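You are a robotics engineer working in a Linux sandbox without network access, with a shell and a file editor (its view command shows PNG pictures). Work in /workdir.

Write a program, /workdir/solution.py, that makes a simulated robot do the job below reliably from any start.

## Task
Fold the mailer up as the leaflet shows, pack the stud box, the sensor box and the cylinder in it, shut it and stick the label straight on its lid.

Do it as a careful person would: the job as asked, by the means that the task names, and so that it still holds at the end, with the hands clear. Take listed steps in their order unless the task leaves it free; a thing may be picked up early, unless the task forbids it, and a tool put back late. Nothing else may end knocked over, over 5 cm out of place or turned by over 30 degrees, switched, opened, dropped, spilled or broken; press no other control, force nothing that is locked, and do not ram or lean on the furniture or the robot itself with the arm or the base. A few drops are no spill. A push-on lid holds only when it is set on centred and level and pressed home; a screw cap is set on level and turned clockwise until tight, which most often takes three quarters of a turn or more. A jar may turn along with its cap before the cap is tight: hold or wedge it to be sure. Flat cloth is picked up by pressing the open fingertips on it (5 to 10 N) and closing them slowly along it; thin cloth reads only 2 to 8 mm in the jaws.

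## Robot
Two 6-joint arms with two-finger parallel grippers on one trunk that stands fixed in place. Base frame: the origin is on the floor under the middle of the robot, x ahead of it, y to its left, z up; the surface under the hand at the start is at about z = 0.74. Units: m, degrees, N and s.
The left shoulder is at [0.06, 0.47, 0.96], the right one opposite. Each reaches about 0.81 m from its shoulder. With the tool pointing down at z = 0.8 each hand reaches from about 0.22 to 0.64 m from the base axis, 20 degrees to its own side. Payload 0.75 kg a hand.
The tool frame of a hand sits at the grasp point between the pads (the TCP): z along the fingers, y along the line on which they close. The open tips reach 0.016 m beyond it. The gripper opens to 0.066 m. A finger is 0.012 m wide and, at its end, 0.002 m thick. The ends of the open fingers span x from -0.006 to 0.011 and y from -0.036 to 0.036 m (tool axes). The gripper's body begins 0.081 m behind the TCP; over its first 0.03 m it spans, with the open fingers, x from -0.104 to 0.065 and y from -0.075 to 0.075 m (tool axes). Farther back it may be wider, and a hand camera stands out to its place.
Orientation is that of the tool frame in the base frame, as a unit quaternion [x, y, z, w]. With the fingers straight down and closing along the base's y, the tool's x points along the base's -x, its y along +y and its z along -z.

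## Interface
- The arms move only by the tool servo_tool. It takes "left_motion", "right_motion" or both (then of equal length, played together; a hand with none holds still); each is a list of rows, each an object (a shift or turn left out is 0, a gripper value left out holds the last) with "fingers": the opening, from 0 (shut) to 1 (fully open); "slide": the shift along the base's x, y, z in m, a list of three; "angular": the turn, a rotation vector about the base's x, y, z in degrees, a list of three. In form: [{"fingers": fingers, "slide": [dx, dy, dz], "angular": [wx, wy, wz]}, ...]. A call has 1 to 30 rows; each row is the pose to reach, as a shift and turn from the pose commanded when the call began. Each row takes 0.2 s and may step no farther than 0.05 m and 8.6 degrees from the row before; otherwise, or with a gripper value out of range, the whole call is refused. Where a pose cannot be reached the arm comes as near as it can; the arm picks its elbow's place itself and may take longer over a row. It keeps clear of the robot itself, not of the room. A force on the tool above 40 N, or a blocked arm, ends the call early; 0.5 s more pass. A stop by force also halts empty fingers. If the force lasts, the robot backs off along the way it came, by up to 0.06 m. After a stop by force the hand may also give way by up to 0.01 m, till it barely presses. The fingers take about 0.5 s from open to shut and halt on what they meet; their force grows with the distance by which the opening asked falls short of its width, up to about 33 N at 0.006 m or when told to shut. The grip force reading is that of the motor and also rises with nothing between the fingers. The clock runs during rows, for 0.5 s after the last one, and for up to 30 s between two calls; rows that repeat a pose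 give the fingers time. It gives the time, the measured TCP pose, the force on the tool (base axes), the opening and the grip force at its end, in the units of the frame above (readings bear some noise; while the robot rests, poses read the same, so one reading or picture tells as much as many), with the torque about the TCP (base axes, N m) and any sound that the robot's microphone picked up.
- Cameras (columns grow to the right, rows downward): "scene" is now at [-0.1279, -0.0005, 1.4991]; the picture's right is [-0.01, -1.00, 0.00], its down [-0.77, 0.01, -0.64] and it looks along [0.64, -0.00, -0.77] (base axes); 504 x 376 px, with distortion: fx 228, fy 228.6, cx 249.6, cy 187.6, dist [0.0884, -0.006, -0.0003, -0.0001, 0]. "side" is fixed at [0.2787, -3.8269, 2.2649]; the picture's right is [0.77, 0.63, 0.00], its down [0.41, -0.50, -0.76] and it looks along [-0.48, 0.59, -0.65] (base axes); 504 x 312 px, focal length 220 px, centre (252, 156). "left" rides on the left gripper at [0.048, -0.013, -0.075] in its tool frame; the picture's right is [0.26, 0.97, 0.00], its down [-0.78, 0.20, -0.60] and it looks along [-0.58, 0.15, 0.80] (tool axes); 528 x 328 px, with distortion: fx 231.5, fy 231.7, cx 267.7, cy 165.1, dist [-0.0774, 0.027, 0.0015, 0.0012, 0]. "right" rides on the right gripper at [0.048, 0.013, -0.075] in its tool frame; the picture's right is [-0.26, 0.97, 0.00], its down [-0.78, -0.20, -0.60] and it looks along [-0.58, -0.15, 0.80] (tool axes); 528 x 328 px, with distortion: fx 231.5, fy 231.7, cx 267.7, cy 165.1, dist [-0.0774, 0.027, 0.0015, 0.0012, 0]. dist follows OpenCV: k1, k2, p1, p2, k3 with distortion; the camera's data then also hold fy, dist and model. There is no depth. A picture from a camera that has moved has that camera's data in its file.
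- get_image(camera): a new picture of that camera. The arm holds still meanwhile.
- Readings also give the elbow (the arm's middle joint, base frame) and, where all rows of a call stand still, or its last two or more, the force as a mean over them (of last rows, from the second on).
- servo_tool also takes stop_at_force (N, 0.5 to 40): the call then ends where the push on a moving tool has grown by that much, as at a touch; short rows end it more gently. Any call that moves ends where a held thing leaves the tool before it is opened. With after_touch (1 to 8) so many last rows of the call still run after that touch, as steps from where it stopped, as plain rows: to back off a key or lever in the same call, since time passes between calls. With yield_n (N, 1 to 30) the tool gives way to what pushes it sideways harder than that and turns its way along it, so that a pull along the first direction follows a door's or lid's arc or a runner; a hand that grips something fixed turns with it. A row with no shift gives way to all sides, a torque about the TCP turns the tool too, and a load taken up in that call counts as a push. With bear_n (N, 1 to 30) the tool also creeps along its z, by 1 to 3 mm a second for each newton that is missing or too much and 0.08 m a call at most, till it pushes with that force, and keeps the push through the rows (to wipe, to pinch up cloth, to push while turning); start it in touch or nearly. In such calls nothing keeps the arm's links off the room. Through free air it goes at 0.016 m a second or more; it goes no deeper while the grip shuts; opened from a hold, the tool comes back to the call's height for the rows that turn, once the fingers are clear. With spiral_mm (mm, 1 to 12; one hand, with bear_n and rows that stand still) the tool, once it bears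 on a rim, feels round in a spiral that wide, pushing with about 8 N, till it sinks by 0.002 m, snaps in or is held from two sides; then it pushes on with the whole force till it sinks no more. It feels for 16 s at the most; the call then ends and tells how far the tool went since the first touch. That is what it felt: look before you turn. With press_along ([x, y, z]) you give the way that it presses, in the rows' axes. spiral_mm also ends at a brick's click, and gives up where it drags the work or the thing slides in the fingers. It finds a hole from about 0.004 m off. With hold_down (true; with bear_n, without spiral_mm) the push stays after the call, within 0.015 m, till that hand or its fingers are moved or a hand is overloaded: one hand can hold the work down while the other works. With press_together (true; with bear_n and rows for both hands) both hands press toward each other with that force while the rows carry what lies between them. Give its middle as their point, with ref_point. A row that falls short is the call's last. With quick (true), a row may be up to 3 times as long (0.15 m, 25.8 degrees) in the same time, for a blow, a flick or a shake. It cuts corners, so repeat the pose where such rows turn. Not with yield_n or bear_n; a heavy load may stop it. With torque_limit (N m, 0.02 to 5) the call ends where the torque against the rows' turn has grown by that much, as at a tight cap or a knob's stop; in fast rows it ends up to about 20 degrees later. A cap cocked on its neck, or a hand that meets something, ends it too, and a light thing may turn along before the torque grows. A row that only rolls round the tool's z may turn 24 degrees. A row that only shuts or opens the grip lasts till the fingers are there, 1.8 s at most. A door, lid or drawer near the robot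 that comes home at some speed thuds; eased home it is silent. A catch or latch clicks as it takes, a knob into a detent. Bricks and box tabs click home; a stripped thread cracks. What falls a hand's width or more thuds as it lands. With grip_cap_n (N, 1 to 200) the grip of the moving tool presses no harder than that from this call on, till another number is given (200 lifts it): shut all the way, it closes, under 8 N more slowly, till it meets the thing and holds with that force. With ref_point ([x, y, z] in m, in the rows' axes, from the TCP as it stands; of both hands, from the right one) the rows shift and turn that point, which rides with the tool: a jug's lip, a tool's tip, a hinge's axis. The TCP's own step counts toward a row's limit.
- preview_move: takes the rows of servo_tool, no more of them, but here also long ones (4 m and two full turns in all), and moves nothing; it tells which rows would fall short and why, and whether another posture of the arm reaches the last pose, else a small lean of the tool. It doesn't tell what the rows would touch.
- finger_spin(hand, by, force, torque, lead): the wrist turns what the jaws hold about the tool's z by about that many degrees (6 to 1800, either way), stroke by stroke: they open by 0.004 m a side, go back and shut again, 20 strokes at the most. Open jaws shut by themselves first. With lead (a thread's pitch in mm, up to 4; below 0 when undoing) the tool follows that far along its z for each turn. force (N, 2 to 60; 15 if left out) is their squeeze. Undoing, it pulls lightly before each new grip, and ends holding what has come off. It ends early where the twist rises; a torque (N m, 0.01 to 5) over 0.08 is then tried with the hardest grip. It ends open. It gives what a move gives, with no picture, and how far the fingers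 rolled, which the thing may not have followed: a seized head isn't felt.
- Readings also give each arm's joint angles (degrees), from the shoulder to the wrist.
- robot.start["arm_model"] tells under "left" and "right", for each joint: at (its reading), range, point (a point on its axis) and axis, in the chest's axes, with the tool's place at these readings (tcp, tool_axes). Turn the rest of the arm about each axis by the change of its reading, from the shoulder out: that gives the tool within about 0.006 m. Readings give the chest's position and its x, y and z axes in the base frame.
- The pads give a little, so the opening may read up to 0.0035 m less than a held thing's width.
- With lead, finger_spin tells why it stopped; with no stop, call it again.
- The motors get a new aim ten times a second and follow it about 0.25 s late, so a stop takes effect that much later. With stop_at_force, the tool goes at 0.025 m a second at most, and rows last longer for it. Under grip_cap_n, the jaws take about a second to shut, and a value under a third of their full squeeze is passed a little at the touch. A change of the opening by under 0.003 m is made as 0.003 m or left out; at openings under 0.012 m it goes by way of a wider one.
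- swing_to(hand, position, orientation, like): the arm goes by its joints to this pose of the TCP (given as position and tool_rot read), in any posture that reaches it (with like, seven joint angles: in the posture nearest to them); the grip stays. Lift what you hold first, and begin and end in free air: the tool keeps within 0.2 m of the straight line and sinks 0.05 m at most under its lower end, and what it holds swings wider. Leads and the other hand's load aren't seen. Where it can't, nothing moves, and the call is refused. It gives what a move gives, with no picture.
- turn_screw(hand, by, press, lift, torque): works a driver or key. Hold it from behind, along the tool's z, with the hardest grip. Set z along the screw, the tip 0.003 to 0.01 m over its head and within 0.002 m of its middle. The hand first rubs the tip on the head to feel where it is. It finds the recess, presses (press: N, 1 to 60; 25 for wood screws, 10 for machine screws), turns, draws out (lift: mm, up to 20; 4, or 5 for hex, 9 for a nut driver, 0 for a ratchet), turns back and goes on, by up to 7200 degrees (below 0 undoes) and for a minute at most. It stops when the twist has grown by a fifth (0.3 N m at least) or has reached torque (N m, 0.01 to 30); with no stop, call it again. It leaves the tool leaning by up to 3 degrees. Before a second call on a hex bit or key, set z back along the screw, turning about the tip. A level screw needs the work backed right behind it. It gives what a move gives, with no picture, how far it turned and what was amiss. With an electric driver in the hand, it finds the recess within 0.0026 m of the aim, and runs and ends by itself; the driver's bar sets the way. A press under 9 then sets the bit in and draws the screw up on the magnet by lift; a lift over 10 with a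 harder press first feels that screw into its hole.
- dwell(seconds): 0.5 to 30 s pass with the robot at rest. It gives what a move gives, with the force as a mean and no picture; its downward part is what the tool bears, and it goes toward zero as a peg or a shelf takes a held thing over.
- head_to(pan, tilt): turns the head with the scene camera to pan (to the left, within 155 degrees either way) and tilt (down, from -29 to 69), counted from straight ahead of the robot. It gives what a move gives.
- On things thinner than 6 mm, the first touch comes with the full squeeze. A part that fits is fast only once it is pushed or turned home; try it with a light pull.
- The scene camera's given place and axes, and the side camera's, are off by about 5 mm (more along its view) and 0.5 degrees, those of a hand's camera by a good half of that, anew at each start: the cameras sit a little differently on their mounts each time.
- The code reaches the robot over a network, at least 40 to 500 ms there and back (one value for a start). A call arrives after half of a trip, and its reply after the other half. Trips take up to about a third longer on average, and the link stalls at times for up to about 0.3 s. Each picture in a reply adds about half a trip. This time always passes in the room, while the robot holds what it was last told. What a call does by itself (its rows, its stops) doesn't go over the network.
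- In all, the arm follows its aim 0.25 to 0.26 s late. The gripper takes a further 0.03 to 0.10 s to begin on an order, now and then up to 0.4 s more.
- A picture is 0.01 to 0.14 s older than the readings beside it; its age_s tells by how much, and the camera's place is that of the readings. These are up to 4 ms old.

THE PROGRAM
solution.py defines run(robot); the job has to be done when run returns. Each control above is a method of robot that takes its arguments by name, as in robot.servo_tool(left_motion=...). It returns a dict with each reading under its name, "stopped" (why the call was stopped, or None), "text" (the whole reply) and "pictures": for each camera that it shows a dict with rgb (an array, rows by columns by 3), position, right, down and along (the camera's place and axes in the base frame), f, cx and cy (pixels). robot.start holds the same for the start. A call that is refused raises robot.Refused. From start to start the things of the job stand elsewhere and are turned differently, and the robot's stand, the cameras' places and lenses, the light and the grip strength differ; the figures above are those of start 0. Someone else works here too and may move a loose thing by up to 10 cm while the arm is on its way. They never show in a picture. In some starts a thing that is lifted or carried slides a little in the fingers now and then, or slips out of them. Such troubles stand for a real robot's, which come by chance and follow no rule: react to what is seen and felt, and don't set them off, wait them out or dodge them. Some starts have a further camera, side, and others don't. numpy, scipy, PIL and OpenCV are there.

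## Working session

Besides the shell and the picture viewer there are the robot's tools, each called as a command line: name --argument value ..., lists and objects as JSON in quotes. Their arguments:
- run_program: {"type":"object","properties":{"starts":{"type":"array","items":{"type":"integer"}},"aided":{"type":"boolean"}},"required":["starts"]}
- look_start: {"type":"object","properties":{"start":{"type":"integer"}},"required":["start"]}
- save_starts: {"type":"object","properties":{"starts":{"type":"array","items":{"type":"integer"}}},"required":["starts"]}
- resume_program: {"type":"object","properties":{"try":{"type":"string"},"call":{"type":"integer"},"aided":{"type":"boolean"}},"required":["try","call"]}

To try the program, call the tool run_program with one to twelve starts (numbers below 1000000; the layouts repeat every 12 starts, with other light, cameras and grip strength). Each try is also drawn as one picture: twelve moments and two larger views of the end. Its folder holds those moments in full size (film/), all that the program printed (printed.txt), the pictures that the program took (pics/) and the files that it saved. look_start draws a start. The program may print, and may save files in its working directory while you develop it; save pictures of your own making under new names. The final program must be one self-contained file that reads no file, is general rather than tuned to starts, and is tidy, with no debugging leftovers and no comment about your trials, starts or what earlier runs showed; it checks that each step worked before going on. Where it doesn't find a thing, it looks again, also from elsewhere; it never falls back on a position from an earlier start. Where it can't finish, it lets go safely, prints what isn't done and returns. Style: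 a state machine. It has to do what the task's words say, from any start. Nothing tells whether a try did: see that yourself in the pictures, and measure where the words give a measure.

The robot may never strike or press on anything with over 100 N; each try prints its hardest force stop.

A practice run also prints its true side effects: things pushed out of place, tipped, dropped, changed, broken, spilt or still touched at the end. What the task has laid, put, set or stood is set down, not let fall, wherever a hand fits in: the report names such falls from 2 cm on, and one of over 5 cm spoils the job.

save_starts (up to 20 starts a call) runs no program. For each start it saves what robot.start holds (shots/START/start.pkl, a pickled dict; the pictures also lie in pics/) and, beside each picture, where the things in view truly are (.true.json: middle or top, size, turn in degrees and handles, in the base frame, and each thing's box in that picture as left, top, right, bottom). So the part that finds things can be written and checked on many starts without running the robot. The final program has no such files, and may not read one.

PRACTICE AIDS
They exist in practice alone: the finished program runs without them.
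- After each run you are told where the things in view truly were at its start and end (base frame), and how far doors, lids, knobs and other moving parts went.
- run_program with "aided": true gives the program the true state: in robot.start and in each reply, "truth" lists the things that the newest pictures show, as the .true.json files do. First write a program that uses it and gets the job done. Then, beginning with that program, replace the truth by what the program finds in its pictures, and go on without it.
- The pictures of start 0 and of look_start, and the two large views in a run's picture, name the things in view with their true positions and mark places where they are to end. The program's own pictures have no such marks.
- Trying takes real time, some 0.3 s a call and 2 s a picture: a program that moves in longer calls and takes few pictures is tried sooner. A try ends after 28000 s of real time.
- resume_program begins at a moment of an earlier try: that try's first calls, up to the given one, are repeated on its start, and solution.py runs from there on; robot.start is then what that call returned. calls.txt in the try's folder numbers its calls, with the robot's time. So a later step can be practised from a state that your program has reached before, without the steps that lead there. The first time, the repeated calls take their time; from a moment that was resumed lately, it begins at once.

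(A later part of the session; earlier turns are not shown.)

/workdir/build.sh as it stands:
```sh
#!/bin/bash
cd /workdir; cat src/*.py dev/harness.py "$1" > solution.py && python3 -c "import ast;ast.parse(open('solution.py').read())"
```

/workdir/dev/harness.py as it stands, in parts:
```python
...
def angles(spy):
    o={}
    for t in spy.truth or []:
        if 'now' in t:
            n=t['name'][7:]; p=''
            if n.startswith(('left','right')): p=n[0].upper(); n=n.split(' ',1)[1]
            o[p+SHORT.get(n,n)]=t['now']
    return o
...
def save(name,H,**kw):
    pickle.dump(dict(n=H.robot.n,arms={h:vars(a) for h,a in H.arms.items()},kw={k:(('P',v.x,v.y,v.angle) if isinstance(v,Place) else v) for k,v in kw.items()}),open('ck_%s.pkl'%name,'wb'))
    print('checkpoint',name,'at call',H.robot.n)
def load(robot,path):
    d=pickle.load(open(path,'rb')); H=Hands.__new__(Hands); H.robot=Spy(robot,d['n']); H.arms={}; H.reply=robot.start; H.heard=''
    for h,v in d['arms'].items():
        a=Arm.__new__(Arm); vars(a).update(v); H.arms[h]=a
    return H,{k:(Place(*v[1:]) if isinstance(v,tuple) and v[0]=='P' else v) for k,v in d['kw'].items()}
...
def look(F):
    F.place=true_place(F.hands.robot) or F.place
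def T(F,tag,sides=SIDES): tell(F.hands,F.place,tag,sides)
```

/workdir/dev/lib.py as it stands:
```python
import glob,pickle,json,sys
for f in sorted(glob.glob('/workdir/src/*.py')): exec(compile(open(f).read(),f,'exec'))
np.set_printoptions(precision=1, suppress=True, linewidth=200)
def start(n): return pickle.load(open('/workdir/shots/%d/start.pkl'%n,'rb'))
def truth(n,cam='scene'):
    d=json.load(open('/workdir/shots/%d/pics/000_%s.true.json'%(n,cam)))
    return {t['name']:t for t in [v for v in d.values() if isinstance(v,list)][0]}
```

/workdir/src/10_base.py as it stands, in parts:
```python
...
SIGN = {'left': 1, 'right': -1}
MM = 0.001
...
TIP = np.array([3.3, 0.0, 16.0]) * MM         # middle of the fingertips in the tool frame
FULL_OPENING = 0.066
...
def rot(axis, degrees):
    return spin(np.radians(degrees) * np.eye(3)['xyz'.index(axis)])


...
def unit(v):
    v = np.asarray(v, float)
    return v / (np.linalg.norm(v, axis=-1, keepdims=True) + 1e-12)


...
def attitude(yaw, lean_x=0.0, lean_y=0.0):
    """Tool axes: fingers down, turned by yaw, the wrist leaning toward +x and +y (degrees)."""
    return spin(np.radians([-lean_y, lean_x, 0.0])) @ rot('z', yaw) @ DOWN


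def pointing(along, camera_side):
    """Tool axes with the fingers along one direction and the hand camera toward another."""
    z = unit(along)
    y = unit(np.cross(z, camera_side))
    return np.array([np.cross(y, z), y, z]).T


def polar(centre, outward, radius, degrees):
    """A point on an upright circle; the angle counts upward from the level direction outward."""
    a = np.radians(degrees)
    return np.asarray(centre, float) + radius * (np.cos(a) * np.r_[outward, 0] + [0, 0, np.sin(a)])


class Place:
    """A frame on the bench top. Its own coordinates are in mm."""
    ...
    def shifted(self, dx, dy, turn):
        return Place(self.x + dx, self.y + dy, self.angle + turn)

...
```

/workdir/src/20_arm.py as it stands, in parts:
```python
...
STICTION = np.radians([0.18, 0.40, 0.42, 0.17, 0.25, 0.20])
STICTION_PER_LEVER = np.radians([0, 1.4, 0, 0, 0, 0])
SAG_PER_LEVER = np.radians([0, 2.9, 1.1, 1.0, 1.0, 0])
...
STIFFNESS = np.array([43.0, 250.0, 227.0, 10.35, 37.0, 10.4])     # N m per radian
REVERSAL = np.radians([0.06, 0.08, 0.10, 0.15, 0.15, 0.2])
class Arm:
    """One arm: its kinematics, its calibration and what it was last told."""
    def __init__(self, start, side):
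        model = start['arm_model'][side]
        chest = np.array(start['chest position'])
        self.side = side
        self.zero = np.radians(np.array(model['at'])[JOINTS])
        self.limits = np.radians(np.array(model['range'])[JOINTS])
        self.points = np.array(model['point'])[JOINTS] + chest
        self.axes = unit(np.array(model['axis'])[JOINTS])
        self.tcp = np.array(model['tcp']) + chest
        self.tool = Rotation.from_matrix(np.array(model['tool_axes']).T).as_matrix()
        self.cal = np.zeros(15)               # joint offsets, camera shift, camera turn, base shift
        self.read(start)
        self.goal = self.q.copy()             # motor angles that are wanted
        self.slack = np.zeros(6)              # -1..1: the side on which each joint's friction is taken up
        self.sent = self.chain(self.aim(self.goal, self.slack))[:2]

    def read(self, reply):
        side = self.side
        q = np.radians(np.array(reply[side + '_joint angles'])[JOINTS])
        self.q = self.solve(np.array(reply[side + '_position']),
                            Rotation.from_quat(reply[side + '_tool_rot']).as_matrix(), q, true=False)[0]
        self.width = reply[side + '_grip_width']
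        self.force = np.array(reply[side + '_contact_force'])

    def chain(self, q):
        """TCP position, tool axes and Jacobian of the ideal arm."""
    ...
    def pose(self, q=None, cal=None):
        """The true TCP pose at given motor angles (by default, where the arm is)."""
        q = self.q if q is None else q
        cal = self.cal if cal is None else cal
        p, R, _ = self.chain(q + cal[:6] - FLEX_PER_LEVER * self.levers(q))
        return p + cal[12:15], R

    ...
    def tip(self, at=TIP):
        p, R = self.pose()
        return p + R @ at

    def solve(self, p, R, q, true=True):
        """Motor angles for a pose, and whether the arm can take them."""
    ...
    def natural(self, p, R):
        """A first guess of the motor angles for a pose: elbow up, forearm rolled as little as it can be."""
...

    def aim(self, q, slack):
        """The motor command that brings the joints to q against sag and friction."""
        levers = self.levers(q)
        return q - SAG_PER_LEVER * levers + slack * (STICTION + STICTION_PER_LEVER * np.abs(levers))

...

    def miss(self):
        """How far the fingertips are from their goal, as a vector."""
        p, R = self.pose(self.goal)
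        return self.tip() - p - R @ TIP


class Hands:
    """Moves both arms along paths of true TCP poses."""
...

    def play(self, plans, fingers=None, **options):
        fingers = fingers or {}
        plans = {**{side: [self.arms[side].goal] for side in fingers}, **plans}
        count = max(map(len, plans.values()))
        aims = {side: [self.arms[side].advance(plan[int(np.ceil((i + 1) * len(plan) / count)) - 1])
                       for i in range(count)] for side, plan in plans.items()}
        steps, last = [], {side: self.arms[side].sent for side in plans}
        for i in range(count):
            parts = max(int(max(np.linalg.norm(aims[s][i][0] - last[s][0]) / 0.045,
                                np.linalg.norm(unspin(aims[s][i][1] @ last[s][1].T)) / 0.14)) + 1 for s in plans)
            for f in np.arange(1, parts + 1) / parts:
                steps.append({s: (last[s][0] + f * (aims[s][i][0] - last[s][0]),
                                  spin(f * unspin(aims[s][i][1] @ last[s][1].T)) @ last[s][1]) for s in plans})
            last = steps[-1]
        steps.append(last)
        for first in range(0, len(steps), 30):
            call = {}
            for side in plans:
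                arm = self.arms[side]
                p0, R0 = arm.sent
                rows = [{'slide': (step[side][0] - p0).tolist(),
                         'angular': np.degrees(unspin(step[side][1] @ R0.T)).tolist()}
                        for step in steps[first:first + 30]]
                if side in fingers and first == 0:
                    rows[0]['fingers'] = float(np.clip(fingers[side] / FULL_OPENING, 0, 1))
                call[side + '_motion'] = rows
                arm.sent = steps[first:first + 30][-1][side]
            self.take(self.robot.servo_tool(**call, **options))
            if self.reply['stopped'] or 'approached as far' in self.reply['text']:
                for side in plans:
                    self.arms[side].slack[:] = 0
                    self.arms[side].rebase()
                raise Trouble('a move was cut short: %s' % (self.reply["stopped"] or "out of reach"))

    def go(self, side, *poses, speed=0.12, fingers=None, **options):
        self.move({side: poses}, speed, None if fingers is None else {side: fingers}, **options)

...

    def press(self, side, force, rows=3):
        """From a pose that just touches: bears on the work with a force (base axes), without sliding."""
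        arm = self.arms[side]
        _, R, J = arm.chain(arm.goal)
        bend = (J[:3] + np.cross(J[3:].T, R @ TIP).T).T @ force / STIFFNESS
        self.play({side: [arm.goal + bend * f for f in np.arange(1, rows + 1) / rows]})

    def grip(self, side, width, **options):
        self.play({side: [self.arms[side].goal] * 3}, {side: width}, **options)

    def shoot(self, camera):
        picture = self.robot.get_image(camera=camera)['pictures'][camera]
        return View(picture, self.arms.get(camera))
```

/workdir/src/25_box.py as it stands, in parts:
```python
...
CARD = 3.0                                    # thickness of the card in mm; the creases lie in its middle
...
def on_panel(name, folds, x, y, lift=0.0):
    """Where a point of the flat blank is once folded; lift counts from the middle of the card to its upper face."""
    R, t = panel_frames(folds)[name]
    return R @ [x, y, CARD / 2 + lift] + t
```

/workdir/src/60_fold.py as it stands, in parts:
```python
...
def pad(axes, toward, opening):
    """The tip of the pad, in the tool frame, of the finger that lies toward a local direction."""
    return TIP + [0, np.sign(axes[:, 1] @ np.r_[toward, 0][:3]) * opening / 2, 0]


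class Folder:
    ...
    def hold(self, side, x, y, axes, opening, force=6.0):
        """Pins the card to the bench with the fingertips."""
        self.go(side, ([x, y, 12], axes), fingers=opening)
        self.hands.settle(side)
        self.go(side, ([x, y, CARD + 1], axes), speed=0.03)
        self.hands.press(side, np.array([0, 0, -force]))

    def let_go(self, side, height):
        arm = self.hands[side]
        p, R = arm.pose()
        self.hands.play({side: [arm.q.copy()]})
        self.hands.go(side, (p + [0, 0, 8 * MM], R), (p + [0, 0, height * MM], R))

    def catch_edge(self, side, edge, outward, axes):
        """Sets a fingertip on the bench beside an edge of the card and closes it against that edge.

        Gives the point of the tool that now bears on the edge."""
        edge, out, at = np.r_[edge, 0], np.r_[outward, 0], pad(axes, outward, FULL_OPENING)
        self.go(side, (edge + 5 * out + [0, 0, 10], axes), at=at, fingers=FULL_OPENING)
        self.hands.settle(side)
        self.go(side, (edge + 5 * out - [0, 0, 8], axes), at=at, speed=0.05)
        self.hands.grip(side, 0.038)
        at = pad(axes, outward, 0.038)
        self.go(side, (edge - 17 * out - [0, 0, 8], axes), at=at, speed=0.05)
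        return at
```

View /workdir/start0/pics/000_scene.png

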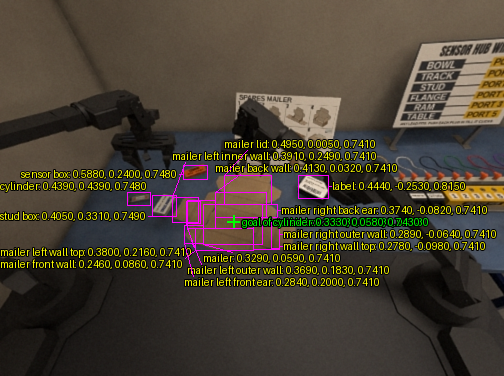

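```bash
cd /workdir && python3 - <<'E'
import re
s=open('src/20_arm.py').read()
s=s.replace('''    def grip(self, side''','''    def insist(self, side, most, tries=2):
        """Against a springy load: aims beyond the goal, by `most` at the most, till the fingertips get there."""
        arm = self.arms[side]
        (p, R), extra = arm.pose(arm.goal), np.zeros(3)
        for _ in range(tries):
            extra += p + R @ TIP - arm.tip()
            extra *= min(1.0, most / np.linalg.norm(extra))
            self.go(side, (p + extra, R), speed=0.06)

    def grip(self, side''')
open('src/20_arm.py','w').write(s)
E
cat > dev/e8.py <<'E'
def run(robot):
    H,d=load(robot,'/workdir/runs/027_start2/ck_pinched.pkl'); F=Folder(H,d['P']); A0=attitude(90,-12,-22)
    def pin(phi,r,psi,steep=65):
        return polar([56.5,86,1.5],[1,0],r,phi),rot('y',-psi)@rot('z',-steep)@pointing([0,-1,0],[-1,0,0])
    def grasp(b,l,twist=0,x=204,y=86):
        return on_panel('lid',{'back':b,'lid':l},x,y),pin(0,0,b+l-twist)[1]
    F.go('left',*[pin(*a) for a in ((62,148,72),(66,155,55),(70,155,45),(74,151,40),(82,140,42))],speed=.08); T(F,'pin',['left'])
    F.go('left',grasp(110,-60,10),grasp(130,-72,5),grasp(142,-80,0),speed=.08); T(F,'crank')
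    F.let_go('right',15); F.go('right',([-30,-110,70],A0)); T(F,'holder off'); look(F)
    F.go('left',grasp(150,-88),grasp(163,-97),speed=.08); T(F,'crank',['left'])
    H.insist('left',.030); T(F,'insist',['left']); H.shoot('scene')
    F.go('left',grasp(150,-88),grasp(125,-72),grasp(95,-48),speed=.08); T(F,'back',['left'])
    H.grip('left',.05); F.go('left',grasp(85,-45,x=220,y=170)); T(F,'free',[]); look(F); print(F.place)
    save('back',H,P=F.place)
    F.go('left',([100,220,170],attitude(-90,0,10)))
    A=attitude(90,0,-15); F.go('right',([0,-130,30],A),fingers=.064); F.hold('right',0,-130,A,.064,4)
    P0=F.place; G=Place(.375,.02,0); G=G.shifted(0,0,(G.angle-P0.angle)*.25)
    H.go('right',*[Place(P0.x+(G.x-P0.x)*f,P0.y+(G.y-P0.y)*f,P0.angle+(G.angle-P0.angle)*f).pose([0,-130,-3],A) for f in np.linspace(0,1,6)],speed=.06)
    F.let_go('right',40); look(F); print(F.place); T(F,'dragged'); H.shoot('scene')
    save('drag2',H,P=F.place)
E
./build.sh dev/e8.py
```

```text
(no output)
```

resume_program --try "027_start2" --call 49 --aided true

```text
start 2: the program ran to its end; ended at 155 s after 23 calls; force stops 0; side effects: none; picture: runs/030_start2/film.png
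truly, at the start (base frame, m): mailer middle [0.291, 0.009, 0.741], turned -95.0 degrees; stud box middle [0.233, 0.347, 0.749], turned -79.0 degrees; mailer inside top [0.295, 0.008, 0.743], turned -95.0 degrees; sensor box middle [0.373, 0.317, 0.748], turned -90.0 degrees; cylinder middle [0.52, 0.319, 0.748], turned 50.0 degrees; label middle [0.449, -0.286, 0.815], turned -99.0 degrees; mailer back wall middle [0.379, 0.0, 0.741], turned to -0.0 degrees (shut 90.0, open 0.0); mailer right outer wall middle [0.279, -0.121, 0.741], turned to -0.0 degrees (shut 90.0, open 0.0); mailer front wall middle [0.204, 0.017, 0.741], turned to 0.0 degrees (shut 90.0, open 0.0); mailer right back ear middle [0.366, -0.119, 0.741], turned to 0.0 degrees (shut 90.0, open 0.0); mailer right wall top middle [0.276, -0.155, 0.741], turned to 0.0 degrees (shut 90.0, open 0.0); mailer right inner wall middle [0.272, -0.189, 0.741], turned to 0.0 degrees (shut 90.0, open 0.0); mailer left outer wall middle [0.303, 0.138, 0.741], turned to -0.0 degrees (shut 90.0, open 0.0); mailer lid middle [0.465, -0.008, 0.741], turned to -0.0 degrees (shut 90.0, open 0.0); mailer left back ear middle [0.389, 0.12, 0.741], turned to 0.0 degrees (shut 90.0, open 0.0); mailer left front ear middle [0.216, 0.136, 0.741], turned to -0.0 degrees (shut 90.0, open 0.0)
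truly, at the end (base frame, m): mailer middle [0.354, 0.031, 0.741], turned -84.0 degrees; stud box middle [0.233, 0.347, 0.749], turned -79.0 degrees; mailer inside top [0.357, 0.031, 0.743], turned -84.0 degrees; sensor box middle [0.373, 0.317, 0.748], turned -90.0 degrees; cylinder middle [0.52, 0.319, 0.748], turned 50.0 degrees; label middle [0.449, -0.286, 0.815], turned -99.0 degrees; mailer right outer wall middle [0.367, -0.099, 0.741], turned to -0.0 degrees (shut 90.0, open 0.0); mailer right wall top middle [0.371, -0.133, 0.742], turned to 0.4 degrees (shut 90.0, open 0.0); mailer right back ear middle [0.436, -0.081, 0.769], turned to -13.4 degrees (shut 90.0, open 0.0); mailer right inner wall middle [0.374, -0.167, 0.742], turned to -0.0 degrees (shut 90.0, open 0.0); mailer right front ear middle [0.28, -0.098, 0.742], turned to 0.0 degrees (shut 90.0, open 0.0); mailer right lid wing middle [0.488, -0.066, 0.827], turned to 0.0 degrees (shut 90.0, open 0.0); mailer back wall middle [0.419, 0.037, 0.772], turned to 73.8 degrees (shut 90.0, open 0.0); mailer left lid wing middle [0.465, 0.153, 0.826], turned to -0.5 degrees (shut 90.0, open 0.0); mailer front wall middle [0.266, 0.021, 0.742], turned to 0.6 degrees (shut 90.0, open 0.0); mailer lid middle [0.476, 0.043, 0.826], turned to -47.4 degrees (shut 90.0, open 0.0)
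truly, parts that move: mailer back wall turns from 90 (shut) to 0 (open) degrees: -0 at the start, -0 to 149.6 on the way, 73.8 at the end; mailer right outer wall turns from 90 (shut) to 0 (open) degrees: -0 at the start, -0 to -0 on the way, -0 at the end; mailer front wall turns from 90 (shut) to 0 (open) degrees: 0 at the start, 0 to 0.7 on the way, 0.6 at the end; mailer right back ear turns from 90 (shut) to 0 (open) degrees: 0 at the start, -30 to 0 on the way, -13.4 at the end; mailer right wall top turns from 90 (shut) to 0 (open) degrees: 0 at the start, 0 to 0.4 on the way, 0.4 at the end; mailer right inner wall turns from 90 (shut) to 0 (open) degrees: 0 at the start, 0 to 0 on the way, -0 at the end; mailer left outer wall turns from 90 (shut) to 0 (open) degrees: -0 at the start, -0 to 0.1 on the way, 0 at the end; mailer lid turns from 90 (shut) to 0 (open) degrees: -0 at the start, -94.1 to 71 on the way, -47.4 at the end
50 pin m(0,1,1,a1,t0) B=102 Lw=5 lid=-44 | l(83,92,137)e(7,6,-3)f(13,-3,-1)w5
51 crank m(0,1,1,a1,t0) B=132 lid=-71 | l(53,91,123)e(7,5,8)f(8,4,8)w2 r(-16,50,7)e(-1,9,16)f(-2,-0,14)w0
54 holder off m(-0,-3,1,a1,t0) lid=-71 | l(49,87,123)e(2,1,8)f(3,0,5)w2 r(-30,-111,68)e(0,-1,-2)f(3,4,-2)w0
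55 crank m(-2,-4,1,a1,t0) Lbe=-6 Rbe=-6 lid=-77 | l(41,85,118)e(10,-1,21)f(6,3,17)w2
57 insist m(-16,-12,4,a2,t1) B=149 Lbe=-28 Lw=-6 Rbe=-28 lid=-94 | l(31,81,103)e(13,-12,32)f(9,-7,20)w4
59 back m(-6,-2,2,a0,t0) Lbe=-13 Rbe=-13 lid=-44 | l(107,89,125)e(-2,3,-1)f(-5,3,0)w2
61 free m(-5,-2,1,a1,t0) B=79 Lbe=-13 Rbe=-13 | 
(0.3070, 0.0200, 5.0)
checkpoint back at call 61
(0.3540, 0.0310, 6.0)
71 dragged m(0,0,1,a0,t0) B=74 Rbe=-13 lid=-47 | l(54,214,168)e(-2,2,-2)f(3,-2,-1)w50 r(4,-134,43)e(1,1,-1)f(-0,-1,-3)w64
checkpoint drag2 at call 72
```

```bash
cd /workdir && python3 - <<'E'
s=open('src/20_arm.py').read()
s=s.replace('''        self.sent = self.chain(self.aim(self.goal, self.slack))[:2]

    def read''','''        self.load = np.zeros(3)               # the force that the fingertips are to bear on the work
        self.sent = self.aim(self.goal)

    def read''')
a=s.index('    def aim(self'); b=s.index('    def miss(self')
s=s[:a]+'''    def aim(self, q):
        """The pose to command so that the joints come to q against sag, friction and the load."""
        levers = self.levers(q)
        _, R, J = self.chain(q)
        bend = (J[:3] + np.cross(J[3:].T, R @ TIP).T).T @ self.load / STIFFNESS
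        friction = self.slack * (STICTION + STICTION_PER_LEVER * np.abs(levers))
        return self.chain(q - SAG_PER_LEVER * levers + friction + bend)[:2]

    def advance(self, q, load):
        """Takes q as the next goal and gives the pose to command for it."""
        self.slack = np.clip(self.slack + (q - self.goal) / REVERSAL, -1, 1)
        self.goal, self.load = q, load
        return self.aim(q)

    def rebase(self):
        """In free air: takes the measured angles as the ones that the present command leads to."""
        self.goal, self.load = self.q.copy(), np.zeros(3)
        self.sent = self.aim(self.q)

'''+s[b:]
s=s.replace('''    def play(self, plans, fingers=None, **options):
        fingers = fingers or {}''','''    def play(self, plans, fingers=None, load=None, **options):
        """plans: for each moving hand its motor angles. load: the force that it is to bear by the end."""
        fingers = fingers or {}''')
s=s.replace('''        aims = {side: [self.arms[side].advance(plan[int(np.ceil((i + 1) * len(plan) / count)) - 1])
                       for i in range(count)] for side, plan in plans.items()}
''','''        aims = {}
        for side, plan in plans.items():
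            arm = self.arms[side]
            loads = np.linspace(arm.load, arm.load if load is None else load, count + 1)[1:]
            aims[side] = [arm.advance(plan[-(-(i + 1) * len(plan) // count) - 1], loads[i]) for i in range(count)]
''')
a=s.index('    def press(self'); b=s.index('    def insist(self')
s=s[:a]+'''    def press(self, side, force):
        """From a pose that just touches: bears on the work with a force (base axes), without sliding."""
        self.play({side: [self.arms[side].goal] * 3}, load=force)

'''+s[b:]
open('src/20_arm.py','w').write(s)
s=open('src/60_fold.py').read()
s=s.replace('''        self.hands.play({side: [arm.q.copy()]})
''','''        self.hands.play({side: [arm.q.copy()]}, load=np.zeros(3))
''')
s+='''
    def drag(self, side, goal, y):
        """Slides the mailer to another place, with the open fingertips on a flat side wall."""
        start, axes = self.place, attitude(-90 * SIGN[side], 0, 15 * SIGN[side])
        self.go(side, ([0, y, 30], axes), fingers=0.064)
        self.hold(side, 0, y, axes, 0.064, 6)
        way = np.array([goal.x - start.x, goal.y - start.y, 1.2 * (goal.angle - start.angle)])
        way[:2] += 3 * MM * unit(way[:2])
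        self.hands.go(side, *[start.shifted(*way * f).pose([0, y, CARD + 1], axes) for f in np.linspace(0, 1, 6)],
                      speed=0.06)
        self.let_go(side, 40)
'''
open('src/60_fold.py','w').write(s)
s=open('dev/harness.py').read()
s=s.replace("vars(a).update(v);","a.load=np.zeros(3); vars(a).update(v);")
open('dev/harness.py','w').write(s)
E
cat > dev/e9.py <<'E'
def run(robot):
    H,d=load(robot,'/workdir/runs/030_start2/ck_drag2.pkl'); F=Folder(H,d['P'])
    F.drag('right',Place(.38,.02,0),-130); look(F); print(F.place); T(F,'dragged')
    AH=attitude(66,4,-35); F.go('right',([9,-79,40],AH),fingers=0); F.hold('right',9,-79,AH,0); look(F); T(F,'held')
    A=attitude(-100,-9,12); edge=np.array([-119.5,-49]); out=np.array([-1.,0])
    F.go('left',([-30,180,170],attitude(-90,0,10)),fingers=.066)
    F.go('left',([-100,20,80],A),(np.r_[edge,40],A),at=pad(A,out,.066)); T(F,'over')
    save('over',H,P=F.place)
    at=F.catch_edge('left',edge,out,A); T(F,'caught')
    C=[-56.5,-49,1.5]
    F.go('left',*[(polar(C,out,46+max(b-30,0)*.2,b),A) for b in range(0,76,5)],at=at,speed=.08); T(F,'lifted')
    F.go('left',(polar(C,out,75,70),A),(polar(C,out,85,40),A),at=at); T(F,'off',[])
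    def AP(b): return attitude(-70,np.interp(b,[20,100],[-12,-32]),15)
    F.go('left',(polar(C,out,90,25),AP(20)),fingers=0); 
    F.go('left',(polar(C,out,72,8),AP(20)),(polar(C,out,57,12),AP(20))); T(F,'under')
    for bs in ((20,30,40,50),(60,70,80),(90,100),(110,122)):
        F.go('left',*[(polar(C,out,55,b),AP(b)) for b in bs],speed=.08); T(F,'push %d'%bs[-1])
    H.shoot('scene')
    F.let_go('right',15); F.go('right',([9,-150,70],AH)); T(F,'holder off'); look(F)
    for bs in ((135,145),(155,),(165,),(180,)):
        F.go('left',*[(polar(C,out,55,b),AP(b)) for b in bs],speed=.08); T(F,'push %d'%bs[-1],['left'])
    H.shoot('scene')
    F.go('left',*[(polar(C,out,r,b),AP(b)) for r,b in ((55,150),(55,120),(58,90),(62,60),(85,50))]); T(F,'free',[])
    save('front',H,P=F.place)
E
./build.sh dev/e9.py
```

```text
(no output)
```

resume_program --try "030_start2" --call 72 --aided true

```text
start 2: the program crashed; ended at 206 s after 27 calls; force stops 0; side effects: spares box is still touched; picture: runs/031_start2/film.png
truly, at the start (base frame, m): mailer middle [0.291, 0.009, 0.741], turned -95.0 degrees; stud box middle [0.233, 0.347, 0.749], turned -79.0 degrees; mailer inside top [0.295, 0.008, 0.743], turned -95.0 degrees; sensor box middle [0.373, 0.317, 0.748], turned -90.0 degrees; cylinder middle [0.52, 0.319, 0.748], turned 50.0 degrees; label middle [0.449, -0.286, 0.815], turned -99.0 degrees; mailer back wall middle [0.379, 0.0, 0.741], turned to -0.0 degrees (shut 90.0, open 0.0); mailer right outer wall middle [0.279, -0.121, 0.741], turned to -0.0 degrees (shut 90.0, open 0.0); mailer front wall middle [0.204, 0.017, 0.741], turned to 0.0 degrees (shut 90.0, open 0.0); mailer right back ear middle [0.366, -0.119, 0.741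], turned to 0.0 degrees (shut 90.0, open 0.0); mailer right wall top middle [0.276, -0.155, 0.741], turned to 0.0 degrees (shut 90.0, open 0.0); mailer right inner wall middle [0.272, -0.189, 0.741], turned to 0.0 degrees (shut 90.0, open 0.0); mailer left outer wall middle [0.303, 0.138, 0.741], turned to -0.0 degrees (shut 90.0, open 0.0); mailer lid middle [0.465, -0.008, 0.741], turned to -0.0 degrees (shut 90.0, open 0.0); mailer left back ear middle [0.389, 0.12, 0.741], turned to 0.0 degrees (shut 90.0, open 0.0); mailer left front ear middle [0.216, 0.136, 0.741], turned to -0.0 degrees (shut 90.0, open 0.0)
truly, at the end (base frame, m): mailer middle [0.385, 0.017, 0.741], turned -91.0 degrees; stud box middle [0.233, 0.347, 0.749], turned -79.0 degrees; mailer inside top [0.389, 0.017, 0.743], turned -91.0 degrees; sensor box middle [0.373, 0.317, 0.748], turned -90.0 degrees; cylinder middle [0.52, 0.319, 0.748], turned 50.0 degrees; label middle [0.449, -0.286, 0.815], turned -99.0 degrees; mailer right outer wall middle [0.382, -0.112, 0.742], turned to 0.1 degrees (shut 90.0, open 0.0); mailer right back ear middle [0.453, -0.103, 0.768], turned to -13.4 degrees (shut 90.0, open 0.0); mailer front wall middle [0.299, 0.019, 0.754], turned to 23.2 degrees (shut 90.0, open 0.0); mailer right wall top middle [0.381, -0.147, 0.742], turned to 0.4 degrees (shut 90.0, open 0.0); mailer right front ear middle [0.298, -0.1, 0.753], turned to 0.0 degrees (shut 90.0, open 0.0); mailer back wall middle [0.451, 0.016, 0.772], turned to 72.4 degrees (shut 90.0, open 0.0); mailer right inner wall middle [0.38, -0.182, 0.742], turned to -0.0 degrees (shut 90.0, open 0.0); mailer right lid wing middle [0.508, -0.096, 0.825], turned to 0.0 degrees (shut 90.0, open 0.0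); mailer lid middle [0.51, 0.015, 0.824], turned to -47.8 degrees (shut 90.0, open 0.0); mailer left front ear middle [0.303, 0.139, 0.754], turned to 1.1 degrees (shut 90.0, open 0.0)
truly, parts that move: mailer back wall turns from 90 (shut) to 0 (open) degrees: -0 at the start, -0 to 149.6 on the way, 72.4 at the end; mailer right outer wall turns from 90 (shut) to 0 (open) degrees: -0 at the start, -0 to 0.1 on the way, 0.1 at the end; mailer front wall turns from 90 (shut) to 0 (open) degrees: 0 at the start, 0 to 53.1 on the way, 23.2 at the end; mailer right back ear turns from 90 (shut) to 0 (open) degrees: 0 at the start, -30 to 0 on the way, -13.4 at the end; mailer right wall top turns from 90 (shut) to 0 (open) degrees: 0 at the start, 0 to 0.4 on the way, 0.4 at the end; mailer right inner wall turns from 90 (shut) to 0 (open) degrees: 0 at the start, 0 to 0 on the way, -0 at the end; mailer left outer wall turns from 90 (shut) to 0 (open) degrees: -0 at the start, -0 to 0.1 on the way, 0 at the end; mailer lid turns from 90 (shut) to 0 (open) degrees: -0 at the start, -94.1 to 71 on the way, -47.8 at the end
(0.3700, 0.0190, 2.0)
81 dragged m(0,0,2,a0,t0) B=73 Rbe=-13 lid=-48 | l(24,229,170)e(-2,1,0)f(2,-1,-0)w50 r(4,-131,44)e(0,-0,-1)f(-1,-1,-2)w64
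86 held m(0,0,1,a0,t0) B=73 Rbe=-13 lid=-48 | l(23,228,171)e(-2,1,1)f(1,-1,-0)w50 r(8,-79,5)e(-0,1,1)f(-2,1,15)w0
88 over m(0,0,1,a0,t0) B=73 Rbe=-13 lid=-48 | l(-90,-51,44)e(-2,3,-2)f(-2,6,1)w66 r(8,-79,5)e(-0,1,1)f(-3,-0,12)w0
checkpoint over at call 88
95 caught m(2,-1,1,a1,t0) B=73 Rbe=-13 lid=-48 | l(-100,-57,4)e(-16,-5,9)f(-13,16,15)w39 r(11,-81,5)e(3,-1,1)f(-0,-1,12)w0
96 lifted m(13,-3,1,a-3,t0) B=72 F=53 Rbe=-13 lid=-48 | l(-68,-53,53)e(-16,-1,-5)f(-8,6,1)w39 r(15,-83,6)e(7,-3,2)f(2,-1,10)w0
97 off m(14,-3,1,a-3,t0) B=72 F=23 Rbe=-13 lid=-48 | 
   [99] left hand out of reach, approached as far as the arm can: row 2 (row 2: the arm would meet the robot's body; short by 0.008 m and 0.0 degrees)
Traceback (most recent call last):
  File "solution.py", line 770, in run
    F.go('left',(polar(C,out,72,8),AP(20)),(polar(C,out,57,12),AP(20))); T(F,'under')
    ~~~~^^^^^^^^^^^^^^^^^^^^^^^^^^^^^^^^^^^^^^^^^^^^^^^^^^^^^^^^^^^^^^^
  File "solution.py", line 659, in go
    self.hands.go(side, *[self.place.pose(point, axes, at) for point, axes in steps], **options)
    ~~~~~~~~~~~~~^^^^^^^^^^^^^^^^^^^^^^^^^^^^^^^^^^^^^^^^^^^^^^^^^^^^^^^^^^^^^^^^^^^^^^^^^^^^^^^
  File "solution.py", line 297, in go
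    self.move({side: poses}, speed, None if fingers is None else {side: fingers}, **options)
    ~~~~~~~~~^^^^^^^^^^^^^^^^^^^^^^^^^^^^^^^^^^^^^^^^^^^^^^^^^^^^^^^^^^^^^^^^^^^^^^^^^^^^^^^
  File "solution.py", line 256, in move
    self.play({side: self.trace(side, poses, speed) for side, poses in paths.items()}, fingers, **options)
    ~~~~~~~~~^^^^^^^^^^^^^^^^^^^^^^^^^^^^^^^^^^^^^^^^^^^^^^^^^^^^^^^^^^^^^^^^^^^^^^^^^^^^^^^^^^^^^^^^^^^^^
  File "solution.py", line 294, in play
    raise Trouble('a move was cut short: %s' % (self.reply["stopped"] or "out of reach"))
<run_path>.Trouble: a move was cut short: out of reach
```

```bash
cd /workdir && cat > dev/e9.py <<'E'
def run(robot):
    H,d=load(robot,'/workdir/runs/030_start2/ck_drag2.pkl'); F=Folder(H,d['P'])
    F.drag('right',Place(.40,.02,0),-130); look(F); print(F.place); T(F,'dragged')
    AH=attitude(66,4,-35); F.go('right',([9,-79,40],AH),fingers=0); F.hold('right',9,-79,AH,0,10); H.press('right',F.place.R@[-3,0,-10]); look(F); T(F,'held')
    A=attitude(-100,-9,12); edge=np.array([-119.5,-49]); out=np.array([-1.,0])
    F.go('left',([-30,180,170],attitude(-90,0,10)),fingers=.066)
    F.go('left',([-100,20,80],A),(np.r_[edge,40],A),at=pad(A,out,.066)); T(F,'over')
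    save('over',H,P=F.place)
    at=F.catch_edge('left',edge,out,A); T(F,'caught')
    C=[-56.5,-49,1.5]
    F.go('left',*[(polar(C,out,46+max(b-15,0)*.08,b),A) for b in range(0,71,5)],at=at,speed=.08); T(F,'lifted')
    F.go('left',(polar(C,out,66,55),A),(polar(C,out,72,30),A),at=at); T(F,'off',[]); look(F)
    def AP(b): return attitude(np.interp(b,[20,100],[-90,-70]),np.interp(b,[20,100],[-9,-32]),np.interp(b,[20,100],[12,15]))
    at=pad(A,out,.018)
    F.go('left',(polar(C,out,70,10),AP(20)),fingers=.018,at=at); 
    F.go('left',(polar(C,out,55,13),AP(20)),at=at); T(F,'under')
    for bs in ((20,30,40,50),(60,70,80),(90,100),(110,122)):
        F.go('left',*[(polar(C,out,52,b),AP(b)) for b in bs],speed=.08,at=at); T(F,'push %d'%bs[-1])
    H.shoot('scene')
    F.let_go('right',15); F.go('right',([9,-150,70],AH)); T(F,'holder off'); look(F)
    for bs in ((135,145),(155,),(165,),(180,)):
        F.go('left',*[(polar(C,out,55,b),AP(b)) for b in bs],speed=.08,at=at); T(F,'push %d'%bs[-1],['left'])
    H.shoot('scene')
    F.go('left',*[(polar(C,out,r,b),AP(b)) for r,b in ((55,150),(55,120),(58,90),(62,60),(85,60))],at=at); T(F,'free',[])
    save('front',H,P=F.place)
E
./build.sh dev/e9.py
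```

```text
(no output)
```

resume_program --try "030_start2" --call 72 --aided true

```text
start 2: the program crashed; ended at 197 s after 24 calls; force stops 1, the hardest at 40 N; side effects: spares box is still touched; picture: runs/032_start2/film.png
truly, at the start (base frame, m): mailer middle [0.291, 0.009, 0.741], turned -95.0 degrees; stud box middle [0.233, 0.347, 0.749], turned -79.0 degrees; mailer inside top [0.295, 0.008, 0.743], turned -95.0 degrees; sensor box middle [0.373, 0.317, 0.748], turned -90.0 degrees; cylinder middle [0.52, 0.319, 0.748], turned 50.0 degrees; label middle [0.449, -0.286, 0.815], turned -99.0 degrees; mailer back wall middle [0.379, 0.0, 0.741], turned to -0.0 degrees (shut 90.0, open 0.0); mailer right outer wall middle [0.279, -0.121, 0.741], turned to -0.0 degrees (shut 90.0, open 0.0); mailer front wall middle [0.204, 0.017, 0.741], turned to 0.0 degrees (shut 90.0, open 0.0); mailer right back ear middle [0.366, -0.119, 0.741], turned to 0.0 degrees (shut 90.0, open 0.0); mailer right wall top middle [0.276, -0.155, 0.741], turned to 0.0 degrees (shut 90.0, open 0.0); mailer right inner wall middle [0.272, -0.189, 0.741], turned to 0.0 degrees (shut 90.0, open 0.0); mailer left outer wall middle [0.303, 0.138, 0.741], turned to -0.0 degrees (shut 90.0, open 0.0); mailer lid middle [0.465, -0.008, 0.741], turned to -0.0 degrees (shut 90.0, open 0.0); mailer left back ear middle [0.389, 0.12, 0.741], turned to 0.0 degrees (shut 90.0, open 0.0); mailer left front ear middle [0.216, 0.136, 0.741], turned to -0.0 degrees (shut 90.0, open 0.0)
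truly, at the end (base frame, m): mailer middle [0.388, 0.02, 0.741], turned -87.0 degrees; stud box middle [0.233, 0.347, 0.749], turned -79.0 degrees; mailer inside top [0.392, 0.02, 0.743], turned -87.0 degrees; sensor box middle [0.373, 0.317, 0.748], turned -90.0 degrees; cylinder middle [0.52, 0.319, 0.748], turned 50.0 degrees; label middle [0.449, -0.286, 0.815], turned -99.0 degrees; mailer right outer wall middle [0.395, -0.11, 0.742], turned to 0.2 degrees (shut 90.0, open 0.0); mailer front wall middle [0.3, 0.015, 0.742], turned to 0.9 degrees (shut 90.0, open 0.0); mailer right back ear middle [0.466, -0.096, 0.768], turned to -13.4 degrees (shut 90.0, open 0.0); mailer right front ear middle [0.308, -0.105, 0.742], turned to 0.0 degrees (shut 90.0, open 0.0); mailer right wall top middle [0.397, -0.145, 0.742], turned to 0.4 degrees (shut 90.0, open 0.0); mailer back wall middle [0.454, 0.023, 0.772], turned to 72.4 degrees (shut 90.0, open 0.0); mailer right inner wall middle [0.399, -0.179, 0.742], turned to -0.0 degrees (shut 90.0, open 0.0); mailer right lid wing middle [0.52, -0.083, 0.824], turned to 0.0 degrees (shut 90.0, open 0.0); mailer lid middle [0.513, 0.027, 0.824], turned to -48.0 degrees (shut 90.0, open 0.0); mailer left front ear middle [0.295, 0.134, 0.742], turned to 1.1 degrees (shut 90.0, open 0.0)
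truly, parts that move: mailer back wall turns from 90 (shut) to 0 (open) degrees: -0 at the start, -0 to 73.8 on the way, 72.4 at the end; mailer right outer wall turns from 90 (shut) to 0 (open) degrees: -0 at the start, -0 to 0.2 on the way, 0.2 at the end; mailer front wall turns from 90 (shut) to 0 (open) degrees: 0 at the start, 0 to 0.9 on the way, 0.9 at the end; mailer right back ear turns from 90 (shut) to 0 (open) degrees: 0 at the start, -13.4 to 0 on the way, -13.4 at the end; mailer right wall top turns from 90 (shut) to 0 (open) degrees: 0 at the start, 0 to 0.4 on the way, 0.4 at the end; mailer right inner wall turns from 90 (shut) to 0 (open) degrees: 0 at the start, 0 to 0 on the way, -0 at the end; mailer left outer wall turns from 90 (shut) to 0 (open) degrees: -0 at the start, -0 to -0 on the way, -0 at the end; mailer lid turns from 90 (shut) to 0 (open) degrees: -0 at the start, -48 to -0 on the way, -48 at the end
(0.3900, 0.0210, 2.0)
82 dragged m(0,0,2,a0,t0) B=73 Rbe=-13 lid=-48 | l(3,228,170)e(-2,1,0)f(1,-1,-1)w50 r(3,-132,44)e(1,0,-0)f(-1,-1,-3)w64
90 held m(0,0,1,a0,t0) B=72 Rbe=-13 lid=-48 | l(4,228,172)e(-2,1,2)f(1,-1,-1)w50 r(8,-77,6)e(-2,2,2)f(6,1,16)w0
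92 over m(0,0,1,a0,t0) B=72 Rbe=-13 lid=-48 | l(-89,-52,44)e(-2,2,-2)f(-2,6,1)w66 r(8,-77,6)e(-2,2,2)f(6,-1,15)w0
checkpoint over at call 92
   [96] stops so far: 1, the hardest at 40 N
   [96] stopped in row 1 (left hand): the force on the tool passed its limit at 40 N (the readings are from after the stop); the commanded pose is now the measured one
Traceback (most recent call last):
  File "solution.py", line 764, in run
    at=F.catch_edge('left',edge,out,A); T(F,'caught')
  File "solution.py", line 686, in catch_edge
    self.hands.grip(side, 0.038)
    ~~~~~~~~~~~~~~~^^^^^^^^^^^^^
  File "solution.py", line 336, in grip
    self.play({side: [self.arms[side].goal] * 3}, {side: width}, **options)
    ~~~~~~~~~^^^^^^^^^^^^^^^^^^^^^^^^^^^^^^^^^^^^^^^^^^^^^^^^^^^^^^^^^^^^^^
  File "solution.py", line 294, in play
    raise Trouble('a move was cut short: %s' % (self.reply["stopped"] or "out of reach"))
<run_path>.Trouble: a move was cut short: stopped in row 1 (left hand): the force on the tool passed its limit at 40 N (the readings are from after the stop); the commanded pose is now the measured one
```

```bash
cd /workdir && cat > dev/c3.py <<'E'
exec(open('/workdir/dev/lib.py').read())
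def comp(side,P,pt,A,out):
    a=Arm(start(2),side); at=pad(A,out,.04); p,R=P.pose(pt,A,at); q,ok=a.solve(p,R,a.natural(p,R)); _,R,J=a.chain(q)
    Jt=J[:3]+np.cross(J[3:].T,R@at).T; C=P.R.T@Jt@np.diag(1/STIFFNESS)@Jt.T@P.R*1000
    print(side,pt,ok,np.degrees(q).round()); print(np.round(C,2)); print(' inward 12N ->',C@np.r_[-12*np.array(out),0],' down 5N ->',C@[0,0,-5])
np.set_printoptions(precision=2)
comp('left',Place(.315,.02,0),[218,101,0],rot('z',30)@attitude(-90,9,12),unit([163,58]))
comp('left',Place(.39,.02,0),[-119,-49,0],attitude(-100,-9,12),[-1,0])
comp('left',Place(.39,.02,0),[0,230,0],attitude(0,0,10),[0,1])
comp('right',Place(.39,.1,0),[0,-230,0],attitude(0,0,-10),[0,-1])
comp('right',Place(.39,.02,0),[9,-79,0],attitude(66,4,-35),[0,-1])
E
python3 dev/c3.py
```

```text
left [218, 101, 0] True [ 33.  57.  59.  16.  60. -34.]
[[ 5.09  4.32  0.7 ]
 [ 4.32  8.   -1.03]
 [ 0.7  -1.03  1.85]]
 inward 12N -> [-74.89 -81.03  -3.84]  down 5N -> [-3.52  5.13 -9.27]
left [-119, -49, 0] True [ 67.  46.  80.  -6.  40. -29.]
[[ 7.8   2.53  0.43]
 [ 2.53  3.22 -1.11]
 [ 0.43 -1.11  1.55]]
 inward 12N -> [93.65 30.32  5.19]  down 5N -> [-2.16  5.55 -7.75]
left [0, 230, 0] True [ 31.  30. 111.  15.  35.  19.]
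[[ 3.38  1.44  0.57]
 [ 1.44  4.27 -0.5 ]
 [ 0.57 -0.5   0.79]]
 inward 12N -> [-17.25 -51.3    6.  ]  down 5N -> [-2.85  2.5  -3.95]
right [0, -230, 0] True [44. 40. 92. 11. 42. 36.]
[[ 4.99 -2.67  0.52]
 [-2.67  4.79  0.74]
 [ 0.52  0.74  1.14]]
 inward 12N -> [-31.99  57.44   8.86]  down 5N -> [-2.61 -3.69 -5.68]
right [9, -79, 0] True [ 41.  42.  96.  56.  35. -70.]
[[ 5.68 -2.81  0.69]
 [-2.81  3.89  1.16]
 [ 0.69  1.16  1.76]]
 inward 12N -> [-33.76  46.69  13.95]  down 5N -> [-3.43 -5.81 -8.79]
```

```bash
cd /workdir && cat >> dev/harness.py <<'E'
LOG=[]
_take=Hands.take
def _logged(self,reply):
    _take(self,reply)
    if reply.get('stopped'): return
    for h,a in self.arms.items():
        qc=a.solve(*a.sent,a.q,true=False)[0]; J=a.chain(a.q)[2]
        LOG.append((SIGN[h],*(qc-a.q),*(J.T@np.r_[a.force,reply[h+'_ft_torque']]),*a.levers(a.q),*a.slack))
    np.save('log.npy',np.array(LOG))
Hands.take=_logged
E
python3 - <<'E'
s=open('/workdir/src/60_fold.py').read()
s=s.replace("def catch_edge(self, side, edge, outward, axes):","def catch_edge(self, side, edge, outward, axes, depth=8):")
s=s.replace("5 * out - [0, 0, 8]","5 * out - [0, 0, depth]").replace("17 * out - [0, 0, 8]","17 * out - [0, 0, depth]")
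s=s.replace("self.hands.grip(side, 0.038)","self.hands.grip(side, 0.038, rows=5)")
open('/workdir/src/60_fold.py','w').write(s)
s=open('/workdir/src/20_arm.py').read()
s=s.replace('''    def grip(self, side, width, **options):
        self.play({side: [self.arms[side].goal] * 3}, {side: width}, **options)
''','''    def grip(self, side, width, rows=0, **options):
        """Sets the opening: at once, or little by little over so many rows."""
        arm = self.arms[side]
        self.play({side: [arm.goal] * max(rows, 3)}, {side: np.linspace(arm.width, width, rows + 1)[1:] if rows else width},
                  **options)
''')
s=s.replace('''                if side in fingers and first == 0:
                    rows[0]['fingers'] = float(np.clip(fingers[side] / FULL_OPENING, 0, 1))
''','''                for row, width in zip(rows, np.atleast_1d(fingers.get(side, []))[first:]):
                    row['fingers'] = float(np.clip(width / FULL_OPENING, 0, 1))
''')
open('/workdir/src/20_arm.py','w').write(s)
s=open('/workdir/dev/e9.py').read()
a=s.index("    H,d="); b=s.index("    at=F.catch")
s=s[:a]+'''    H,d=load(robot,'/workdir/runs/032_start2/ck_over.pkl'); F=Folder(H,d['P']); AH=attitude(66,4,-35)
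    A=attitude(-94,-11,12); edge=np.array([-119.5,-49]); out=np.array([-1.,0])
'''+s[b:].replace("out,A); T(F,'caught')","out,A,4); T(F,'caught')")
open('/workdir/dev/e9.py','w').write(s)
E
./build.sh dev/e9.py
```

```text
(no output)
```

resume_program --try "032_start2" --call 92 --aided true

```text
start 2: the program ran to its end; ended at 234 s after 25 calls; force stops 0; side effects: none; picture: runs/033_start2/film.png
truly, at the start (base frame, m): mailer middle [0.291, 0.009, 0.741], turned -95.0 degrees; stud box middle [0.233, 0.347, 0.749], turned -79.0 degrees; mailer inside top [0.295, 0.008, 0.743], turned -95.0 degrees; sensor box middle [0.373, 0.317, 0.748], turned -90.0 degrees; cylinder middle [0.52, 0.319, 0.748], turned 50.0 degrees; label middle [0.449, -0.286, 0.815], turned -99.0 degrees; mailer back wall middle [0.379, 0.0, 0.741], turned to -0.0 degrees (shut 90.0, open 0.0); mailer right outer wall middle [0.279, -0.121, 0.741], turned to -0.0 degrees (shut 90.0, open 0.0); mailer front wall middle [0.204, 0.017, 0.741], turned to 0.0 degrees (shut 90.0, open 0.0); mailer right back ear middle [0.366, -0.119, 0.741], turned to 0.0 degrees (shut 90.0, open 0.0); mailer right wall top middle [0.276, -0.155, 0.741], turned to 0.0 degrees (shut 90.0, open 0.0); mailer right inner wall middle [0.272, -0.189, 0.741], turned to 0.0 degrees (shut 90.0, open 0.0); mailer left outer wall middle [0.303, 0.138, 0.741], turned to -0.0 degrees (shut 90.0, open 0.0); mailer lid middle [0.465, -0.008, 0.741], turned to -0.0 degrees (shut 90.0, open 0.0); mailer left back ear middle [0.389, 0.12, 0.741], turned to 0.0 degrees (shut 90.0, open 0.0); mailer left front ear middle [0.216, 0.136, 0.741], turned to -0.0 degrees (shut 90.0, open 0.0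)
truly, at the end (base frame, m): mailer middle [0.39, 0.019, 0.742], turned -88.0 degrees; stud box middle [0.233, 0.347, 0.749], turned -79.0 degrees; mailer inside top [0.394, 0.02, 0.743], turned -88.0 degrees; sensor box middle [0.373, 0.317, 0.748], turned -90.0 degrees; cylinder middle [0.52, 0.319, 0.748], turned 50.0 degrees; label middle [0.449, -0.286, 0.815], turned -99.0 degrees; mailer right back ear middle [0.464, -0.098, 0.768], turned to -13.3 degrees (shut 90.0, open 0.0); mailer right wall top middle [0.395, -0.145, 0.742], turned to 0.4 degrees (shut 90.0, open 0.0); mailer right outer wall middle [0.394, -0.111, 0.742], turned to 0.0 degrees (shut 90.0, open 0.0); mailer right inner wall middle [0.396, -0.18, 0.742], turned to -0.0 degrees (shut 90.0, open 0.0); mailer front wall middle [0.302, 0.017, 0.742], turned to 0.0 degrees (shut 90.0, open 0.0); mailer right front ear middle [0.307, -0.103, 0.742], turned to 0.1 degrees (shut 90.0, open 0.0); mailer right lid wing middle [0.519, -0.087, 0.824], turned to 0.0 degrees (shut 90.0, open 0.0); mailer back wall middle [0.456, 0.021, 0.772], turned to 72.2 degrees (shut 90.0, open 0.0); mailer lid middle [0.516, 0.023, 0.824], turned to -48.0 degrees (shut 90.0, open 0.0); mailer left front ear middle [0.3, 0.137, 0.742], turned to 1.1 degrees (shut 90.0, open 0.0)
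truly, parts that move: mailer back wall turns from 90 (shut) to 0 (open) degrees: -0 at the start, -0 to 73.8 on the way, 72.2 at the end; mailer right outer wall turns from 90 (shut) to 0 (open) degrees: -0 at the start, -0 to -0 on the way, 0 at the end; mailer front wall turns from 90 (shut) to 0 (open) degrees: 0 at the start, 0 to 0.6 on the way, 0 at the end; mailer right back ear turns from 90 (shut) to 0 (open) degrees: 0 at the start, -13.4 to 0 on the way, -13.3 at the end; mailer right wall top turns from 90 (shut) to 0 (open) degrees: 0 at the start, 0 to 0.4 on the way, 0.4 at the end; mailer right inner wall turns from 90 (shut) to 0 (open) degrees: 0 at the start, 0 to 0 on the way, -0 at the end; mailer left outer wall turns from 90 (shut) to 0 (open) degrees: -0 at the start, -0 to -0 on the way, 0 at the end; mailer lid turns from 90 (shut) to 0 (open) degrees: -0 at the start, -48 to -0 on the way, -48 at the end
99 caught m(-1,-2,1,a1,t0) B=72 Rbe=-13 lid=-48 | l(-101,-57,7)e(-17,-7,7)f(-15,15,15)w40 r(8,-79,5)e(-2,0,1)f(8,-2,16)w0
100 lifted m(1,-1,1,a0,t0) B=72 Rbe=-13 lid=-48 | l(-54,-50,52)e(1,-0,-1)f(-3,6,1)w38 r(8,-78,5)e(-2,1,1)f(7,-1,16)w0
101 off m(1,-1,1,a0,t0) B=72 Rbe=-13 lid=-48 | 
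103 under m(-1,0,1,a0,t0) B=72 Rbe=-13 lid=-48 | l(-101,-49,14)e(0,-1,-1)f(-2,7,1)w18 r(7,-77,5)e(-2,1,1)f(6,-1,17)w0
104 push 50 m(-1,0,1,a0,t0) B=72 Rbe=-13 lid=-48 | l(-82,-48,43)e(-1,-0,-1)f(3,-6,-2)w18 r(7,-77,5)e(-2,1,1)f(6,-1,16)w0
105 push 80 m(-1,0,1,a0,t0) B=72 Rbe=-13 lid=-48 | l(-58,-47,55)e(-0,-0,-1)f(3,-7,-2)w18 r(7,-77,5)e(-2,1,1)f(6,-1,18)w0
106 push 100 m(-1,0,1,a0,t0) B=72 Rbe=-13 lid=-48 | l(-40,-47,57)e(-0,-2,1)f(0,-2,2)w18 r(7,-77,5)e(-2,1,1)f(6,-2,17)w0
107 push 122 m(-1,0,1,a0,t0) B=72 Rbe=-13 lid=-48 | l(-20,-46,49)e(1,-0,-0)f(-3,5,2)w18 r(7,-77,5)e(-2,1,1)f(6,-2,16)w0
111 holder off m(-1,0,1,a0,t0) B=72 Rbe=-13 lid=-48 | l(-19,-47,50)e(2,-2,0)f(-1,4,2)w18 r(9,-147,71)e(-0,3,1)f(4,2,-2)w0
112 push 145 m(0,0,1,a0,t0) B=72 Rbe=-13 lid=-48 | l(-2,-46,36)e(2,-0,-1)f(-3,5,2)w18
113 push 155 m(0,0,1,a0,t0) B=72 Rbe=-13 lid=-48 | l(2,-46,29)e(1,-0,0)f(-3,6,3)w18
114 push 165 m(0,0,1,a0,t0) B=72 Rbe=-13 lid=-48 | l(4,-45,19)e(0,0,-0)f(-2,5,2)w18
115 push 180 m(1,-1,1,a0,t0) B=72 Rbe=-13 lid=-48 | l(6,-47,10)e(0,-1,5)f(-4,5,6)w18
117 free m(1,-1,2,a0,t0) B=72 Rbe=-13 lid=-48 | 
checkpoint front at call 117
```

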